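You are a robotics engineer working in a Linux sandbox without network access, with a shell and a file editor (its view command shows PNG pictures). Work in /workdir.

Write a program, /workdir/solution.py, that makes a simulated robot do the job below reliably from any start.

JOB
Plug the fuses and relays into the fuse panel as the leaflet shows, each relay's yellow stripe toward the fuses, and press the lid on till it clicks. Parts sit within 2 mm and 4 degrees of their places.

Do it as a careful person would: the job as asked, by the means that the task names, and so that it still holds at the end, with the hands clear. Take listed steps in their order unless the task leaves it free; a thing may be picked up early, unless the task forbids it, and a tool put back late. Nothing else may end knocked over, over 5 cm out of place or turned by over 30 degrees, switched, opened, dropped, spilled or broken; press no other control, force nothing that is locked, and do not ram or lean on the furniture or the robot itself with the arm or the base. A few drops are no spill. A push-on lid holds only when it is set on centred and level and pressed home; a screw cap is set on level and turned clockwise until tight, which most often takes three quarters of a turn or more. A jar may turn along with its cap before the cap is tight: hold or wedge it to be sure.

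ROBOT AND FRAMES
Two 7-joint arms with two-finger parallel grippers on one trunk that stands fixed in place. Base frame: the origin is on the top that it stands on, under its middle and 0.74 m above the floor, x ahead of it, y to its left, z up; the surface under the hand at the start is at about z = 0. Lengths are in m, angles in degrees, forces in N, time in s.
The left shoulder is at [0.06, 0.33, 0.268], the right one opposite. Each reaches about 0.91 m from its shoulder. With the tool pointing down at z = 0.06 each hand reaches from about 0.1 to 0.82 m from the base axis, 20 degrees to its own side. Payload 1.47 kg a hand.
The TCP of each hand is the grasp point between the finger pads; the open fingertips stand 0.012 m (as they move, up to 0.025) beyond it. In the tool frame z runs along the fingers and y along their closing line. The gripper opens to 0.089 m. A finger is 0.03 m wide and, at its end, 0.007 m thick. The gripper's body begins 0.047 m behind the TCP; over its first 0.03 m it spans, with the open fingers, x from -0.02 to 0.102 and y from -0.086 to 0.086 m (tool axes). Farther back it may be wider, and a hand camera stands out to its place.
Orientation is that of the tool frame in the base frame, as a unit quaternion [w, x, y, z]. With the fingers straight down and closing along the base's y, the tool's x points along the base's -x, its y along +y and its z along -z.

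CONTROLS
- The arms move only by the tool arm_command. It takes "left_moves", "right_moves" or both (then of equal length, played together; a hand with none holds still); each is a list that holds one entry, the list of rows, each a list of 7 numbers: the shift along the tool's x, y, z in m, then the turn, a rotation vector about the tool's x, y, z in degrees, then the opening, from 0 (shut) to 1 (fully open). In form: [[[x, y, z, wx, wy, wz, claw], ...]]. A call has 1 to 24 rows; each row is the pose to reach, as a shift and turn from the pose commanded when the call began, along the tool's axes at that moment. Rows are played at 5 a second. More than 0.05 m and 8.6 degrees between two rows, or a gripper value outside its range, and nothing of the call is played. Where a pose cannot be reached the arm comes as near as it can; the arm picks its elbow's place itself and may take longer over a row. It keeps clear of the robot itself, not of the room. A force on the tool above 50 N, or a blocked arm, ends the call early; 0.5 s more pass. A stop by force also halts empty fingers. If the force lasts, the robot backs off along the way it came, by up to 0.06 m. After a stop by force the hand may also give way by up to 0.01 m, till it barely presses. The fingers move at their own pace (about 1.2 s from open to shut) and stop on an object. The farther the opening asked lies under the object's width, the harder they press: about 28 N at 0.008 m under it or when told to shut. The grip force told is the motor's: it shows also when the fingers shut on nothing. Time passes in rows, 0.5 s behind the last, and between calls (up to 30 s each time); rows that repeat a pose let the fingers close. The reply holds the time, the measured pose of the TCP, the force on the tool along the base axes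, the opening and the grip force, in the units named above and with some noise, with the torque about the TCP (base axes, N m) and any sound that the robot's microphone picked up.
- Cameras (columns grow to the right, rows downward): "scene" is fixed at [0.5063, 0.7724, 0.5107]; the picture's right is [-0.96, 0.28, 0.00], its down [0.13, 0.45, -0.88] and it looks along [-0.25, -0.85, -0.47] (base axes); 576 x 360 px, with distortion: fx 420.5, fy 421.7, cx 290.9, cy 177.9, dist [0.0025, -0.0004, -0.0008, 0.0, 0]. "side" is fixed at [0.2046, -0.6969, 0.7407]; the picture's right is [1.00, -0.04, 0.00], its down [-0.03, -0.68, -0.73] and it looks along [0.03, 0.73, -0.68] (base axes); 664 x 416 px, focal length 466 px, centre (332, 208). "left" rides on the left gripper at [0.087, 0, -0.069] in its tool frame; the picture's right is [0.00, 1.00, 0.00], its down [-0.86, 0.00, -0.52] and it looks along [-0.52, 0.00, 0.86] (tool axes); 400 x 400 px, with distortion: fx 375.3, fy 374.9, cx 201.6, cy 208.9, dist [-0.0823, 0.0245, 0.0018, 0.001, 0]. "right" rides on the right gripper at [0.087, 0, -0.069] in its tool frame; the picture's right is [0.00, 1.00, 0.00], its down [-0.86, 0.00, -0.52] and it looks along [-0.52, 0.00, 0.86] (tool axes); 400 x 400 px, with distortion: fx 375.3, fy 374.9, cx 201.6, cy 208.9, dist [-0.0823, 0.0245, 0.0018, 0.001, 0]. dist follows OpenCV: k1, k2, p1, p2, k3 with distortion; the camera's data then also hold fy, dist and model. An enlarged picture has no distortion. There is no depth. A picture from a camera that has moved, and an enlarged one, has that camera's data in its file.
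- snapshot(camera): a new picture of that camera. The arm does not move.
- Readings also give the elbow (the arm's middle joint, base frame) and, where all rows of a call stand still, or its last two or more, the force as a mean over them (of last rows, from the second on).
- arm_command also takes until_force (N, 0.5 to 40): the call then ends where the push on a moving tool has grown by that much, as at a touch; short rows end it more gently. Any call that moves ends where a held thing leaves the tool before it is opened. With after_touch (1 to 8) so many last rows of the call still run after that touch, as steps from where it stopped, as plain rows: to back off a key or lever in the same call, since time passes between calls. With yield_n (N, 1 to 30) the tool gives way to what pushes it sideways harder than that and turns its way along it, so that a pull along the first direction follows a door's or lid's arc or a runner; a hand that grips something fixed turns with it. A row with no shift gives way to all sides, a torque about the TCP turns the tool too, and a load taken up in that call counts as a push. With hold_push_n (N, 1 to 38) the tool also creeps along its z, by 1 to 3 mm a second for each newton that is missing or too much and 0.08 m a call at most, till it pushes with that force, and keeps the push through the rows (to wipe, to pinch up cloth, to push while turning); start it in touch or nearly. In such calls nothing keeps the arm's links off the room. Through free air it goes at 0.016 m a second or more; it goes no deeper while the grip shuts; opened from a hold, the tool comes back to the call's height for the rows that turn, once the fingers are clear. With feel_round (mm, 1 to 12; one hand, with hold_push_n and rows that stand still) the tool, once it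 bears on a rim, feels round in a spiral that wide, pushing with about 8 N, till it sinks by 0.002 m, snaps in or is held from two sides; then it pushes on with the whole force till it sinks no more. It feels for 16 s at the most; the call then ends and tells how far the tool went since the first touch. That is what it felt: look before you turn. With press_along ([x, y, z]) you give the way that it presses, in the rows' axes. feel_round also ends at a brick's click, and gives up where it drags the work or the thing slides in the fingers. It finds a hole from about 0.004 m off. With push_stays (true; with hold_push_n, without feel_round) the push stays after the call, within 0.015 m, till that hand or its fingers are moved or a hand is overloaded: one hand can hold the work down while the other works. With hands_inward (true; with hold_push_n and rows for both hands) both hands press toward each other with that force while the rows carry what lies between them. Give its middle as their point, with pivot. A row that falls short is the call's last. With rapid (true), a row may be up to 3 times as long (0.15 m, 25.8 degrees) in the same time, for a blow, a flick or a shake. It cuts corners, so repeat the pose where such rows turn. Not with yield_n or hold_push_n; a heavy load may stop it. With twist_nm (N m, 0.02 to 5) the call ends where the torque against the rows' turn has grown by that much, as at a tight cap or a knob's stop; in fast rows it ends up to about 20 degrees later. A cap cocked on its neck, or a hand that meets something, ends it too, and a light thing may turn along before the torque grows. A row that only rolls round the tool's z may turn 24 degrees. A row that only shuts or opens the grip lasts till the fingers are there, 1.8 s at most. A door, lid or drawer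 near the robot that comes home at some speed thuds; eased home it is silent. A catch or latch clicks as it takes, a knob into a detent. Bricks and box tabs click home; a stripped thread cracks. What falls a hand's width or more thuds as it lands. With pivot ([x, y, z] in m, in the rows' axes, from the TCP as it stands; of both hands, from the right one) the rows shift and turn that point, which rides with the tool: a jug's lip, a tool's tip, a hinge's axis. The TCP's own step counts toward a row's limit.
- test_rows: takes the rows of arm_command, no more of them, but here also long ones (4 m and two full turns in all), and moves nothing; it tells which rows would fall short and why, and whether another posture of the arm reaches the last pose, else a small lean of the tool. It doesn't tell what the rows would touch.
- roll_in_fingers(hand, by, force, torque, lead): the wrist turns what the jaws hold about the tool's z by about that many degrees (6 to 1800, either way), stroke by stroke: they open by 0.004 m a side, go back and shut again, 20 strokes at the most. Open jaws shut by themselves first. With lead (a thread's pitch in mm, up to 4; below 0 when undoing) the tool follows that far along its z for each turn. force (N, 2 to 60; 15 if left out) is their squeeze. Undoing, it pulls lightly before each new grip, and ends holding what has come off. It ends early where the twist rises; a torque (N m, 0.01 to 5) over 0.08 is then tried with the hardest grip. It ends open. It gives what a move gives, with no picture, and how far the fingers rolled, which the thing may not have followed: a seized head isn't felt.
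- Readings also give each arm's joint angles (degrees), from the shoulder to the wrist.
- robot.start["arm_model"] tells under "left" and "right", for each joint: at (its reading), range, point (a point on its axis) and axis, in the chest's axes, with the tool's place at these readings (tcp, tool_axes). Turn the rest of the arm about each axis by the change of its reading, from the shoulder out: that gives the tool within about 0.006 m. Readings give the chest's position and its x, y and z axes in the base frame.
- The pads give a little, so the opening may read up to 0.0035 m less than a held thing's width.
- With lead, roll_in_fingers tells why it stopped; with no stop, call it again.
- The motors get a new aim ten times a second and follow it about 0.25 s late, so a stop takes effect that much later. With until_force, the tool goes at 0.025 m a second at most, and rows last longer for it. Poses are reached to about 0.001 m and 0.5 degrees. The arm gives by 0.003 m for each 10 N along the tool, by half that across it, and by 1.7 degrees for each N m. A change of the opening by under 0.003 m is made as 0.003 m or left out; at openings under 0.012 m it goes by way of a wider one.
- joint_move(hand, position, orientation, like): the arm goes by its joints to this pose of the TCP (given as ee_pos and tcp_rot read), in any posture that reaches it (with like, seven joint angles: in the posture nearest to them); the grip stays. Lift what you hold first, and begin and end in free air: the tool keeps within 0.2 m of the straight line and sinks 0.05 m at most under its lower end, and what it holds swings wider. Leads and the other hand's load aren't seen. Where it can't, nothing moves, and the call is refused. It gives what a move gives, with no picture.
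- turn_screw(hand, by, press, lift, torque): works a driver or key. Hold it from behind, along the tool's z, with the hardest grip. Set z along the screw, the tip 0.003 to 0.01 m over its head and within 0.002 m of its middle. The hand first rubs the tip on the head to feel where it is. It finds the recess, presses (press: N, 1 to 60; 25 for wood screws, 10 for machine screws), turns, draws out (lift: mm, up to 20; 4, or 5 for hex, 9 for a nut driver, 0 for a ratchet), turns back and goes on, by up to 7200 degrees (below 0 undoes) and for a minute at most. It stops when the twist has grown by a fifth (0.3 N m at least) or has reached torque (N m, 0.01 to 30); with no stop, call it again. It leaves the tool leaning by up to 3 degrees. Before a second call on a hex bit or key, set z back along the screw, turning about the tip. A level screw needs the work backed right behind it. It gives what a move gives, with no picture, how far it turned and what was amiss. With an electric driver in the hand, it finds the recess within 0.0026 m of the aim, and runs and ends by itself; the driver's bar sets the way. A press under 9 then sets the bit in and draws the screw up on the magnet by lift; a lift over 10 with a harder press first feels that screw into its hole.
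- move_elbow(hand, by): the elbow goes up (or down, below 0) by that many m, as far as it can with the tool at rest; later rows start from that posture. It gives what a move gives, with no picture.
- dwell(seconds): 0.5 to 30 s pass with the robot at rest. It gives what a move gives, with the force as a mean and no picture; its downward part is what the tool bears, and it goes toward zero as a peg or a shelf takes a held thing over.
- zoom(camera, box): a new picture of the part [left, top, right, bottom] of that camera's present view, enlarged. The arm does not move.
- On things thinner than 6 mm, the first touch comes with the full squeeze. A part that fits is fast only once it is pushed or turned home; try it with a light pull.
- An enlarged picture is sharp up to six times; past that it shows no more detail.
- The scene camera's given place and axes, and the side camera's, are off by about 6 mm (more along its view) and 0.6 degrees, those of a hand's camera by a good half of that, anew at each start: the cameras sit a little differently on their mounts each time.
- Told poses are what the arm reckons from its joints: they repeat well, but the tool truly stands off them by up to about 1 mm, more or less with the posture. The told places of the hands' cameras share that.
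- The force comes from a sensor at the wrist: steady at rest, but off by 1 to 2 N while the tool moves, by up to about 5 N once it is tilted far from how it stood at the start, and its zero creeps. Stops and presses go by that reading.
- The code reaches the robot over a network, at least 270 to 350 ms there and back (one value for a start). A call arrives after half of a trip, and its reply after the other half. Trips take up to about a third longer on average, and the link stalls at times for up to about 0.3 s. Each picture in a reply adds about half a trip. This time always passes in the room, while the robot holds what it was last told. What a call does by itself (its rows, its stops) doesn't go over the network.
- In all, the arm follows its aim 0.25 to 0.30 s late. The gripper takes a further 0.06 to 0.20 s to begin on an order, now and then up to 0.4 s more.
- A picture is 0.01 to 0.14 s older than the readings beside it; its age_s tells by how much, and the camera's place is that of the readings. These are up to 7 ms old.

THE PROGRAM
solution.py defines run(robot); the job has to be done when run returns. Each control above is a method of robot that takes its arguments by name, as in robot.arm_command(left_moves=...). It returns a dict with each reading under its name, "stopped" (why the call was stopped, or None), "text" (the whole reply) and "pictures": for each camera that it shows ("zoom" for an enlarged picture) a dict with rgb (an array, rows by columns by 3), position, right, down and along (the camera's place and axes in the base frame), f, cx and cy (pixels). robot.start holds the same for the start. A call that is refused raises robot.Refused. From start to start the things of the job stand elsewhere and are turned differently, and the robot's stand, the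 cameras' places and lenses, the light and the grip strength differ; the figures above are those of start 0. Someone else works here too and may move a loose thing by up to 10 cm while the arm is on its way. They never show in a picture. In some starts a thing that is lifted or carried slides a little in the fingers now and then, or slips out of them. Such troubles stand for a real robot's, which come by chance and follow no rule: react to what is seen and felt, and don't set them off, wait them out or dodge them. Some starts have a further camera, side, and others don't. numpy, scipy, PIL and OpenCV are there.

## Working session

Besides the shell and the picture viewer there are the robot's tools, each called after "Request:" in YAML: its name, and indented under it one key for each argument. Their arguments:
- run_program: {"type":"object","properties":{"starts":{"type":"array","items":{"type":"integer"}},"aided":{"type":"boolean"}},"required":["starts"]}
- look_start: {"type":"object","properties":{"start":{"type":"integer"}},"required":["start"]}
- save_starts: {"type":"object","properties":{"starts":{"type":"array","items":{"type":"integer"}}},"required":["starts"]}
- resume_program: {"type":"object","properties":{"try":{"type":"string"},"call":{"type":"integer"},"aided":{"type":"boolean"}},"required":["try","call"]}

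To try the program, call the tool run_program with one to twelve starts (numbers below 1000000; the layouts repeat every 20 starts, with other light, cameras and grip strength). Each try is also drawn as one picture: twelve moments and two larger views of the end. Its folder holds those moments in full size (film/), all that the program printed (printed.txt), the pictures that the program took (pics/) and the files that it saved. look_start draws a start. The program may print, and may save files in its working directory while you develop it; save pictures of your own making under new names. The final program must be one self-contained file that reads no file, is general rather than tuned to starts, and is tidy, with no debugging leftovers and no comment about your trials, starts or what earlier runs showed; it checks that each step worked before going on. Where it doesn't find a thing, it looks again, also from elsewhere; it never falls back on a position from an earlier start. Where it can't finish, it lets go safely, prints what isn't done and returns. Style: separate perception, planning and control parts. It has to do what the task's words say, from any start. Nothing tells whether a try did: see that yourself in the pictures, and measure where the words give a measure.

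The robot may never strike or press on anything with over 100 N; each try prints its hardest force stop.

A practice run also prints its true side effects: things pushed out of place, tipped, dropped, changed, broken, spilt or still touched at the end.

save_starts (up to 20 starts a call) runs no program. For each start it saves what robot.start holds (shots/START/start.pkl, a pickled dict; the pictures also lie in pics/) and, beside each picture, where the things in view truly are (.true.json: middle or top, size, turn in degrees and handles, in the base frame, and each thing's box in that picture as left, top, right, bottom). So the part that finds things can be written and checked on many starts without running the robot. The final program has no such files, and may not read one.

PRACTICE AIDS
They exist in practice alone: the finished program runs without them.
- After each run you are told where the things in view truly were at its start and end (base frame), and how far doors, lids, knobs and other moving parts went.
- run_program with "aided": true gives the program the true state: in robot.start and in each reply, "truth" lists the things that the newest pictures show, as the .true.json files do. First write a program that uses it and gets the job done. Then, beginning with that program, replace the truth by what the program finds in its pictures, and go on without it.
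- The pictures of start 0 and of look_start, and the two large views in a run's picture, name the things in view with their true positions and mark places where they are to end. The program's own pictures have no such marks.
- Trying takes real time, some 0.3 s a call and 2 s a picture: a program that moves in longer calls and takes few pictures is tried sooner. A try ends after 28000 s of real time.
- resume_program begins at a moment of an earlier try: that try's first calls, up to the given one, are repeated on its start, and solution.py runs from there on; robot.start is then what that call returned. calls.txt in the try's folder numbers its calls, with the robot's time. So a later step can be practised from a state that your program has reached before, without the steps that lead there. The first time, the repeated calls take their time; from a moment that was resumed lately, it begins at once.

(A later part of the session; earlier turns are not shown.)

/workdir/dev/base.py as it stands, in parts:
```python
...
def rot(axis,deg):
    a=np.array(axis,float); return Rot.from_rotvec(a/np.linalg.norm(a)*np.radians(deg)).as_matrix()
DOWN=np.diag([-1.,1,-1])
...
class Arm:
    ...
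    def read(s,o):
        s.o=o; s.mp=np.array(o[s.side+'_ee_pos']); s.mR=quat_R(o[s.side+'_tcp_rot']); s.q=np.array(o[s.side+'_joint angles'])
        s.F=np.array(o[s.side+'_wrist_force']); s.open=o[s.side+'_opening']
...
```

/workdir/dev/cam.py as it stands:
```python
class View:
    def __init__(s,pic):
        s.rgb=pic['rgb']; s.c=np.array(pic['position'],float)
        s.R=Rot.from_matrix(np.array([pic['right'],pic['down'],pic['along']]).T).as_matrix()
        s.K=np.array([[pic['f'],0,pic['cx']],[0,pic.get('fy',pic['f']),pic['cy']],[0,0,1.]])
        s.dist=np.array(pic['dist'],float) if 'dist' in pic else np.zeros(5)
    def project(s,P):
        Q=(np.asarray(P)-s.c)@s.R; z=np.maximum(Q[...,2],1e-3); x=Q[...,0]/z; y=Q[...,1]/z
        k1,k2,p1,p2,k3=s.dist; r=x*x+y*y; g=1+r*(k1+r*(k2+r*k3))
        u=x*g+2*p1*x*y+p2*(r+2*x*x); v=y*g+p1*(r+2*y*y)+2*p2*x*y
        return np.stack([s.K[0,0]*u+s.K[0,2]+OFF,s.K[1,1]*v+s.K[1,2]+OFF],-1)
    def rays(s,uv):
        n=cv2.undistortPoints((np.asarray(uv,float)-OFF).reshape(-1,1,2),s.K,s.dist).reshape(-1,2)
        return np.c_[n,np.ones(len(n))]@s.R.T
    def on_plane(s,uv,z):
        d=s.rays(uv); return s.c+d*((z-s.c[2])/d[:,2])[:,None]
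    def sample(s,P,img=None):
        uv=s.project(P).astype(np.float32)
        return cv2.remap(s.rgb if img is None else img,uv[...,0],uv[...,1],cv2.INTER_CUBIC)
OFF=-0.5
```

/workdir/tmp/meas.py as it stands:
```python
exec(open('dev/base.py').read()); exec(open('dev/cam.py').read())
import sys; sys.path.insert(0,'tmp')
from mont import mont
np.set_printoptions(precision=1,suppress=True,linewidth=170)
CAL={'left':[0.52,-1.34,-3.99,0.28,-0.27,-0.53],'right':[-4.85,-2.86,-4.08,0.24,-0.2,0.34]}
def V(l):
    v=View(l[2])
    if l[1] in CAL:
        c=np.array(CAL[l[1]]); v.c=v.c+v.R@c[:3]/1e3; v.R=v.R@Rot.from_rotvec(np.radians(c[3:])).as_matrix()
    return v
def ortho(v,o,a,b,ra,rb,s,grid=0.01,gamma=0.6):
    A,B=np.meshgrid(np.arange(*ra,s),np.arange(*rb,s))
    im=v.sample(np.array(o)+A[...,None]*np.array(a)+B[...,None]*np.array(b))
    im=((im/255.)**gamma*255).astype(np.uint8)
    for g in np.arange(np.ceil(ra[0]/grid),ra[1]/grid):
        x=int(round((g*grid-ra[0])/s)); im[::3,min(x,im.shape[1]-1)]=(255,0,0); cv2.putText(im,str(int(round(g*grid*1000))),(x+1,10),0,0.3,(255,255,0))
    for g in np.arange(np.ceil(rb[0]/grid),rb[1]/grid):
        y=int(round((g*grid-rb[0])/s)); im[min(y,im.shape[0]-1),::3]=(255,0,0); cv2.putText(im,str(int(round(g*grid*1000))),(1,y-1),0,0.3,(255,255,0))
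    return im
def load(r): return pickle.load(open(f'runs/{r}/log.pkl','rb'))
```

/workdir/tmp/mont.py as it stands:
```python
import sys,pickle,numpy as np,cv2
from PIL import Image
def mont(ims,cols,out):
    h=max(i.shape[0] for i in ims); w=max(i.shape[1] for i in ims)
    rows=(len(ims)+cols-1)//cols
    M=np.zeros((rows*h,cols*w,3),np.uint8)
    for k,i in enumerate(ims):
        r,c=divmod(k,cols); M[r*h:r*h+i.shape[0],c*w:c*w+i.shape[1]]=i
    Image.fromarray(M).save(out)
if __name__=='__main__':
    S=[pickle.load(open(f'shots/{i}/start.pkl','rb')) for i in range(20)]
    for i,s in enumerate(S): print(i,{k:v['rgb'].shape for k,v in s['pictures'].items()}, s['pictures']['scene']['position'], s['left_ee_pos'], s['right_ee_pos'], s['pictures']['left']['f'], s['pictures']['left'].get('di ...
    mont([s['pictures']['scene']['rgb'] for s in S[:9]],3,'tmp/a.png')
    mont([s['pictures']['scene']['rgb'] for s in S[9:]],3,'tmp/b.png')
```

View /workdir/tmp/a.png

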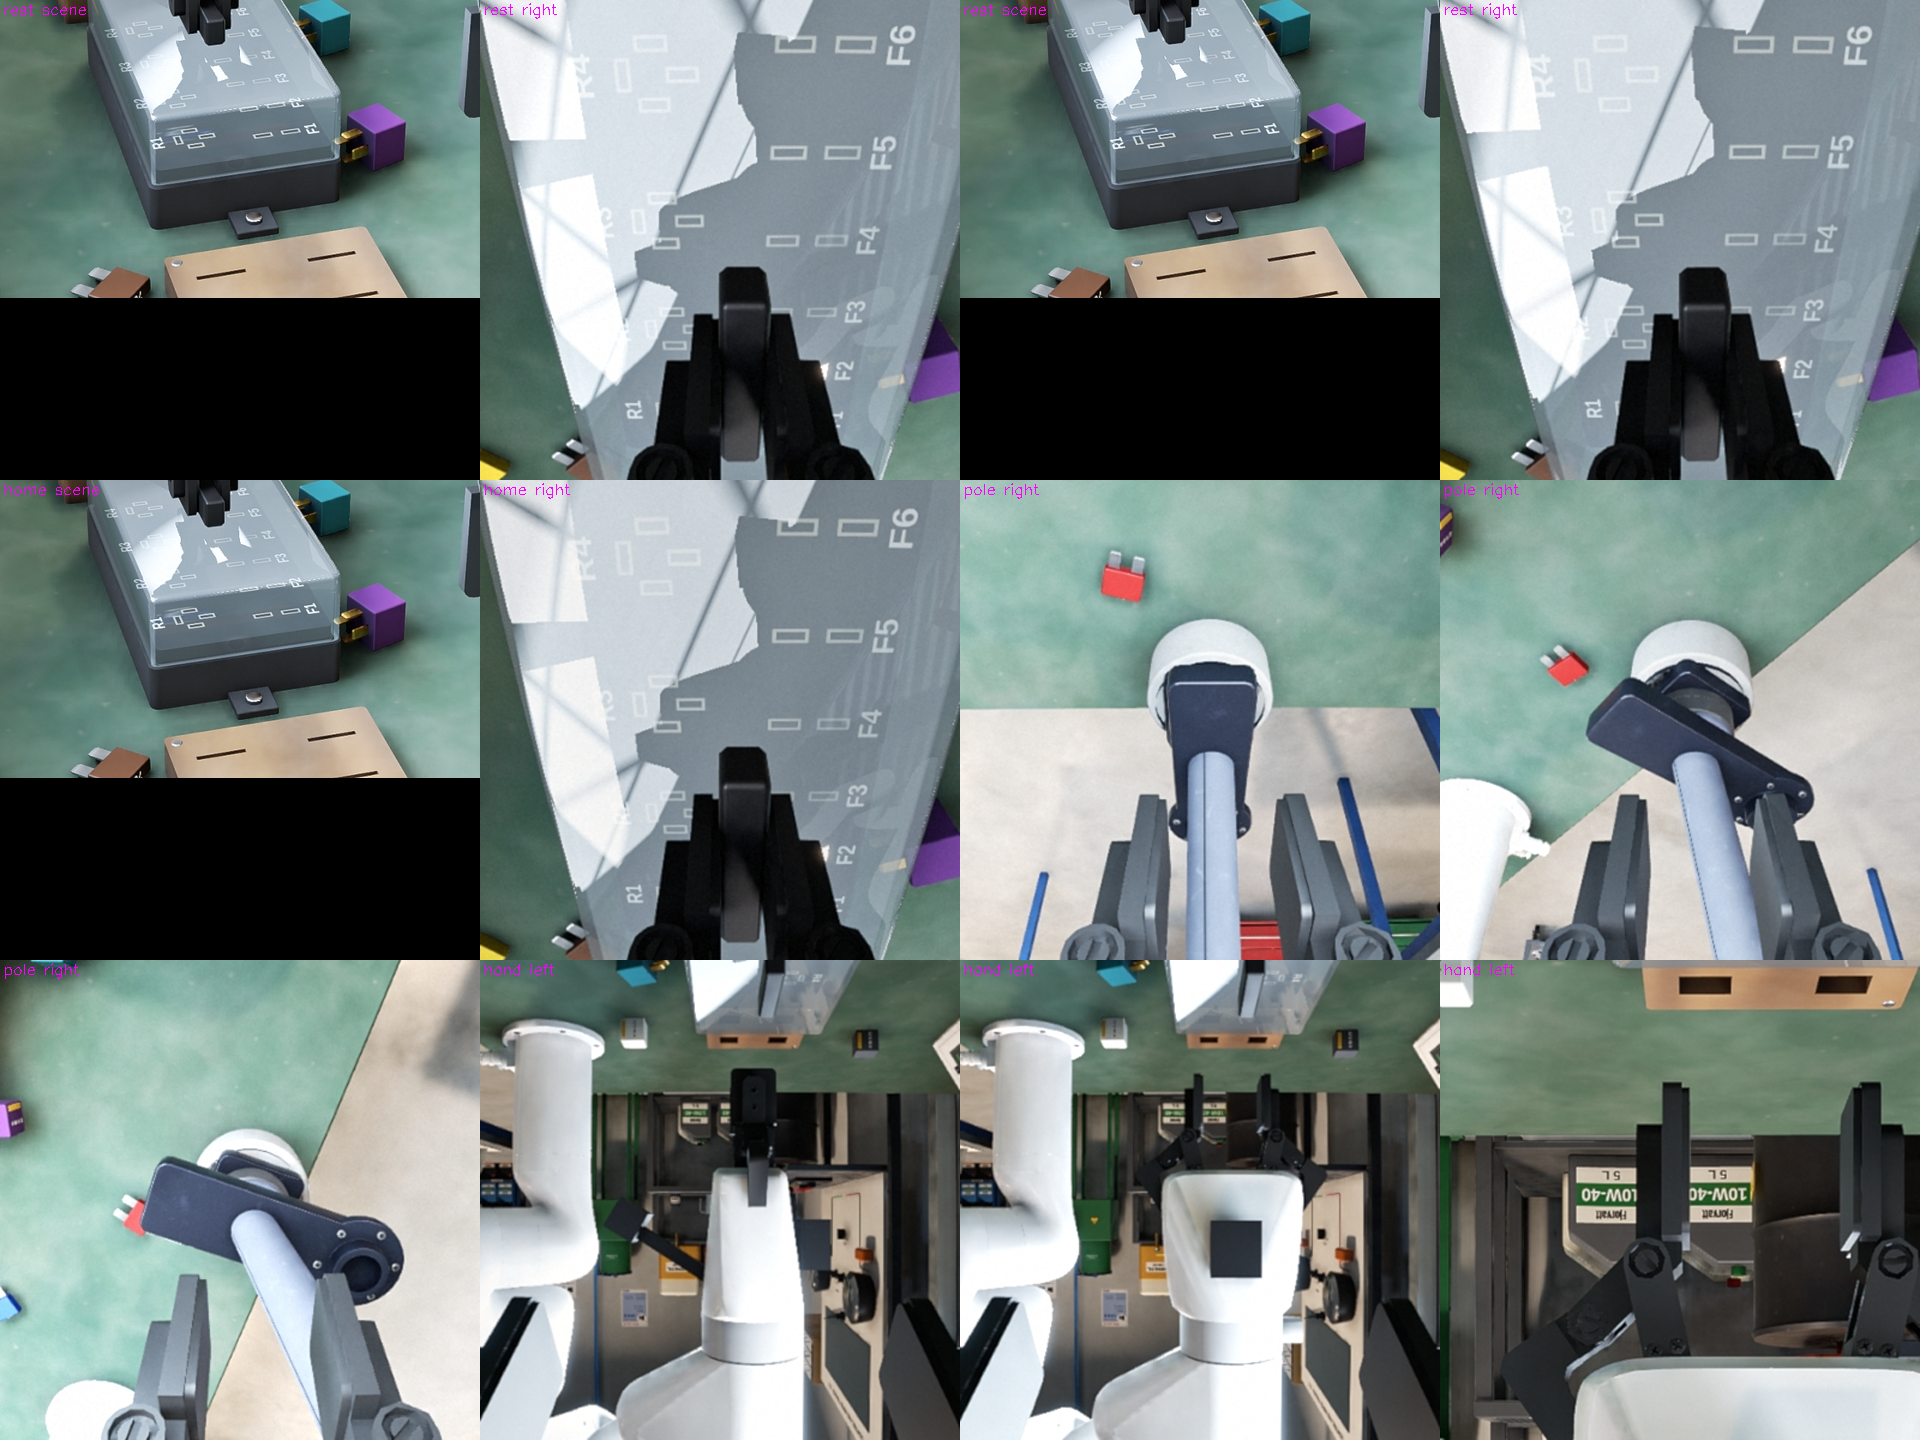

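View /workdir/tmp/b.png

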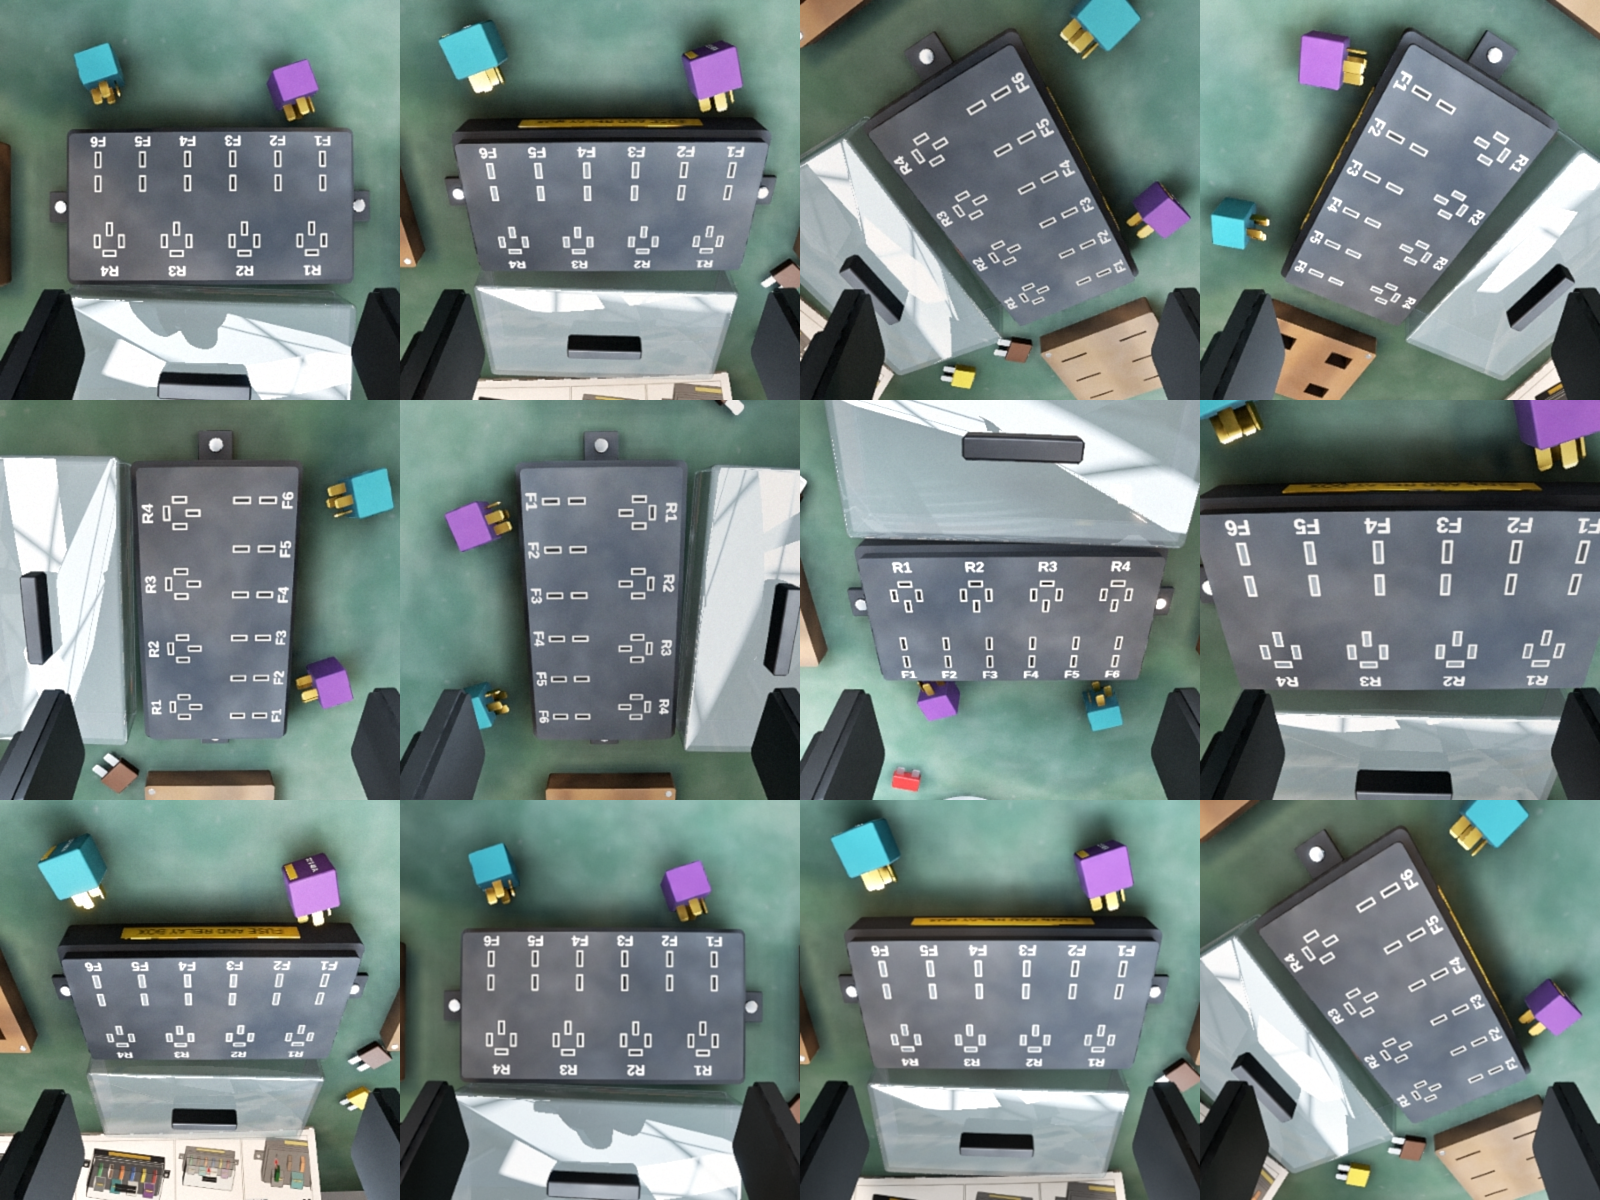

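```bash
cd /workdir; cat > tmp/t.py <<'E'
exec(open('tmp/meas.py').read())
L=load('009_start0'); H=[l for l in L if l[0]=='hand']; print(H[0][3])
ims=[]; R9=rot([0,0,1],90)@DOWN
for l,R,ax,off,ra,rb,s in ((H[0],DOWN,0,0,(-.08,.12),(-.2,.035),.00034),(H[1],R9,1,0,(-.1,.1),(-.2,.035),.00034),(H[2],R9,1,-0.008,(-.06,.06),(-.08,.035),.00019)):
    p=np.array([0.3,-0.1,0.15])+[0.0013,-0.0009,0]
    ims.append(ortho(V(l),p+off*R[:,0],R[:,ax],R[:,2],ra,rb,s,gamma=0.5))
mont(ims,3,'tmp/a.png')
P=[l for l in L if l[0]=='pole']; ims=[]
for z in (0.04,0.095):
  for l in P: ims.append(ortho(V(l),[0,0,z],[1,0,0],[0,1,0],(-.13,.11),(-.08,.08),.0005,0.02,0.8))
mont(ims,3,'tmp/b.png')
E
python3 tmp/t.py
```

```text
{'stopped': None, 'taken': '', 'truth': [{'name': 'maxi fuse', 'centre': [0.472, 0.114, 0.004], 'size': [0.009, 0.029, 0.034], 'yaw': -44.0, 'tilt': 90, 'foot_top_z': [0.0, 0.009]}, {'name': 'maxi fuse', 'centre': [0.456, 0.228, 0.004], 'size': [0.009, 0.029, 0.034], 'yaw': -180.0, 'tilt': 90, 'foot_top_z': [0.0, 0.009]}, {'name': 'maxi fuse', 'centre': [0.362, 0.309, 0.004], 'size': [0.009, 0.029, 0.034], 'yaw': -51.0, 'tilt': 90, 'foot_top_z': [0.0, 0.009]}, {'name': 'maxi fuse', 'centre': [0.089, 0.062, 0.004], 'size': [0.009, 0.029, 0.034], 'yaw': 164.0, 'tilt': 90, 'foot_top_z': [0.0, 0.009]}, {'name': 'maxi fuse', 'centre': [0.196, 0.205, 0.004], 'size': [0.009, 0.029, 0.034], 'yaw': 136.0, 'tilt': 90, 'foot_top_z': [0.0, 0.009]}, {'name': 'maxi fuse', 'centre': [0.4, 0.105, 0.004], 'size': [0.009, 0.029, 0.034], 'yaw': 137.0, 'tilt': 90, 'foot_top_z': [0.0, 0.009]}, {'name': 'plug-in relay', 'centre': [0.173, -0.29, 0.014], 'size': [0.028, 0.028, 0.037], 'yaw': -91.0, 'tilt': 90, 'foot_top_z': [0.0, 0.028]}, {'name': 'plug-in relay', 'centre': [0.457, -0.324, 0.014],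 'size': [0.028, 0.028, 0.037], 'yaw': -85.0, 'tilt': 90, 'foot_top_z': [0.0, 0.028]}, {'name': 'plug-in relay', 'centre': [0.225, 0.014, 0.014], 'size': [0.028, 0.028, 0.037], 'yaw': 19.0, 'tilt': 90, 'foot_top_z': [0.0, 0.028]}, {'name': 'plug-in relay', 'centre': [0.212, -0.131, 0.014], 'size': [0.028, 0.028, 0.037], 'yaw': 17.0, 'tilt': 90, 'foot_top_z': [0.0, 0.028]}, {'name': 'fuse panel lid', 'centre': [0.31, -0.05, 0.058], 'size': [0.204, 0.11, 0.061], 'yaw': -90.0, 'tilt': 0, 'foot_top_z': [0.027, 0.088]}, {'name': 'fuse leaflet', 'centre': [0.639, -0.127, 0.133], 'size': [0.42, 0.193, 0.265], 'yaw': -87.0, 'tilt': 0, 'foot_top_z': [0.0, 0.265]}]}
```

```bash
cd /workdir; ls; ls dev tmp runs | head -100; cat dev/base.py dev/kin.py dev/cam.py dev/util.py
```

```text
dev
pics
runs
shots
solution.py
start0
tmp
dev:
base.py
cam.py
e1.py
e2.py
e3.py
e4.py
e5.py
e6.py
kin.py
pan.py
util.py

runs:
002_start1
003_start0
004_start0
004_start1
004_start2
004_start3
004_start4
004_start5
004_start6
004_start7
004_start8
004_start9
005_start0
006_start0
007_start0
008_start0
009_start0

tmp:
a.png
b.png
m.py
meas.py
ml.py
mont.py
obs.pkl
t.py
t2.py
import numpy as np, cv2, pickle, time
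from scipy.spatial.transform import Rotation as Rot, Slerp
def quat_R(q): return Rot.from_quat([q[1],q[2],q[3],q[0]]).as_matrix()
def R_quat(R):
    q=Rot.from_matrix(R).as_quat(); return [float(q[3]),float(q[0]),float(q[1]),float(q[2])]
def rot(axis,deg):
    a=np.array(axis,float); return Rot.from_rotvec(a/np.linalg.norm(a)*np.radians(deg)).as_matrix()
DOWN=np.diag([-1.,1,-1])
CAM_P=np.array([0.087,0,-0.069]); CAM_A=np.array([-0.518,0,0.8554])
class Arm:
    def __init__(s,robot,side):
        s.r=robot; s.side=side; s.read(robot.start); s.p=s.mp.copy(); s.R=s.mR.copy(); s.claw=1.0
    def read(s,o):
        s.o=o; s.mp=np.array(o[s.side+'_ee_pos']); s.mR=quat_R(o[s.side+'_tcp_rot']); s.q=np.array(o[s.side+'_joint angles'])
        s.F=np.array(o[s.side+'_wrist_force']); s.open=o[s.side+'_opening']
    def go(s,p,R=None,claw=None,step=0.04,astep=8,hold=0,**kw):
        p=np.array(p,float); R=s.R if R is None else R
        if claw is not None: s.claw=claw
        d=np.linalg.norm(p-s.p); rv=Rot.from_matrix(s.R.T@R).as_rotvec()
        n=int(max(1,np.ceil(d/step),np.ceil(np.degrees(np.linalg.norm(rv))/astep)))
        W=[(s.p+(p-s.p)*k/n, s.R@Rot.from_rotvec(rv*k/n).as_matrix()) for k in range(1,n+1)]
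        W+=[W[-1]]*hold
        while W:
            w,W=W[:24],W[24:]
            rows=[[*map(float,s.R.T@(a-s.p)),*map(float,np.degrees(Rot.from_matrix(s.R.T@b).as_rotvec())),float(s.claw)] for a,b in w]
            o=s.r.arm_command(**{s.side+'_moves':[rows]},**kw); s.read(o)
            s.p,s.R=w[-1]
            if o['stopped']:
                s.p=s.mp.copy(); s.R=s.mR.copy(); break
        return o
    def look(s,target,R,dist):
        c=np.array(target)-R@CAM_A*dist
        return s.go(c-R@CAM_P,R)
def rodrigues(axis, ang):
    x,y,z=axis; K=np.array([[0,-z,y],[z,0,-x],[-y,x,0]])
    return np.eye(3)+np.sin(ang)*K+(1-np.cos(ang))*K@K
class Kin:
    def __init__(s,start,side):
        m=start['arm_model'][side]; C=np.array(start['chest axes']).T; c=np.array(start['chest position'])
        s.at=np.array(m['at']); s.lo,s.hi=np.array(m['range']).T
        s.pt=np.array(m['point'])@C.T+c; s.ax=np.array(m['axis'])@C.T; s.ax/=np.linalg.norm(s.ax,axis=1)[:,None]
        s.tcp=C@np.array(m['tcp'])+c; s.R0=Rot.from_matrix(C@np.array(m['tool_axes']).T).as_matrix()
    def fk(s,q):
        R=np.eye(3); t=np.zeros(3); P=np.empty((7,3)); A=np.empty((7,3))
        for i,a in enumerate(np.radians(q-s.at)):
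            P[i]=R@s.pt[i]+t; A[i]=R@s.ax[i]
            R=R@rodrigues(s.ax[i],a); t=P[i]-R@s.pt[i]
        return R@s.tcp+t, R@s.R0, P, A
    def ik(s,p,R,seed,pref=None,W=None,it=60):
        q=np.array(seed,float)
        for k in range(it):
            p0,R0,P,A=s.fk(q)
            e=np.r_[p-p0,0.3*Rot.from_matrix(R@R0.T).as_rotvec()]
            J=np.vstack([np.cross(A,p0-P).T,0.3*A.T])
            Ji=J.T@np.linalg.inv(J@J.T+1e-4*np.eye(6))
            d=Ji@e
            if pref is not None and k<it-8: d+=(np.eye(7)-Ji@J)@(0.3*W*np.radians(pref-q))
            d*=min(1,0.4/(np.abs(d).max()+1e-12))
            q+=np.degrees(d)
        q=(q+180)%360-180
        return q,np.linalg.norm(e)
class View:
    def __init__(s,pic):
        s.rgb=pic['rgb']; s.c=np.array(pic['position'],float)
        s.R=Rot.from_matrix(np.array([pic['right'],pic['down'],pic['along']]).T).as_matrix()
        s.K=np.array([[pic['f'],0,pic['cx']],[0,pic.get('fy',pic['f']),pic['cy']],[0,0,1.]])
        s.dist=np.array(pic['dist'],float) if 'dist' in pic else np.zeros(5)
    def project(s,P):
        Q=(np.asarray(P)-s.c)@s.R; z=np.maximum(Q[...,2],1e-3); x=Q[...,0]/z; y=Q[...,1]/z
        k1,k2,p1,p2,k3=s.dist; r=x*x+y*y; g=1+r*(k1+r*(k2+r*k3))
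        u=x*g+2*p1*x*y+p2*(r+2*x*x); v=y*g+p1*(r+2*y*y)+2*p2*x*y
        return np.stack([s.K[0,0]*u+s.K[0,2]+OFF,s.K[1,1]*v+s.K[1,2]+OFF],-1)
    def rays(s,uv):
        n=cv2.undistortPoints((np.asarray(uv,float)-OFF).reshape(-1,1,2),s.K,s.dist).reshape(-1,2)
        return np.c_[n,np.ones(len(n))]@s.R.T
    def on_plane(s,uv,z):
        d=s.rays(uv); return s.c+d*((z-s.c[2])/d[:,2])[:,None]
    def sample(s,P,img=None):
        uv=s.project(P).astype(np.float32)
        return cv2.remap(s.rgb if img is None else img,uv[...,0],uv[...,1],cv2.INTER_CUBIC)
OFF=-0.5
np.set_printoptions(precision=4,suppress=True,linewidth=150)
def jm(A,K,p,R,seed=None):
    pref=np.array([0,0,0,100,0,80,0.]); W=np.array([0,0,1,0,.3,0,0])
    seed=np.array([40,0,0,110,0,80,-140.]) if seed is None else seed
    q,e=K.ik(np.array(p),R,seed,pref,W)
    o=A.r.joint_move(hand=A.side,position=[float(v) for v in p],orientation=R_quat(R),like=[float(v) for v in q])
    A.read(o); A.p=np.array(p,float); A.R=R
    if 0: print('jm',A.side,np.round(q),np.round(A.q),A.mp-A.p,o['stopped'])
def campose(target,R,dist):
    return np.array(target)-R@CAM_A*dist-R@CAM_P
LOG=[]
def shot(robot,A,tag,box=None,cam=None):
    cam=cam or A.side
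    o=robot.snapshot(camera=cam) if box is None else robot.zoom(camera=cam,box=[int(b) for b in box])
    pic=list(o['pictures'].values())[0]
    LOG.append((tag,cam,pic,{k:v for k,v in o.items() if k not in('pictures','text')}))
    pickle.dump(LOG,open('log.pkl','wb'))
    return pic
def far(robot,tag,cam,P,half=40):
    uv=View(robot.start['pictures'][cam]).project(np.array(P)); shot(robot,None,tag,[uv[0]-half,uv[1]-half,uv[0]+half,uv[1]+half],cam)
KNOWN=('time_s','left','right','chest')
def st(A,tag=''):
    o=A.o
    print(tag,A.side,o['time_s'],'err',np.round((A.mp-A.p)*1000,1),'z',A.mp[2],'F',A.F,'T',o[A.side+'_torque'],'open',A.open,o[A.side+'_finger_force'],[l[:150] for l in o['text'].split('\n') if not l.startswith(KNOWN)])
def grip(A,w):
    o=A.go(A.p,claw=min(1,w/0.089)); return o
def frame(x,z): x=np.array(x,float); z=np.array(z,float); return np.c_[x,np.cross(z,x),z]
```

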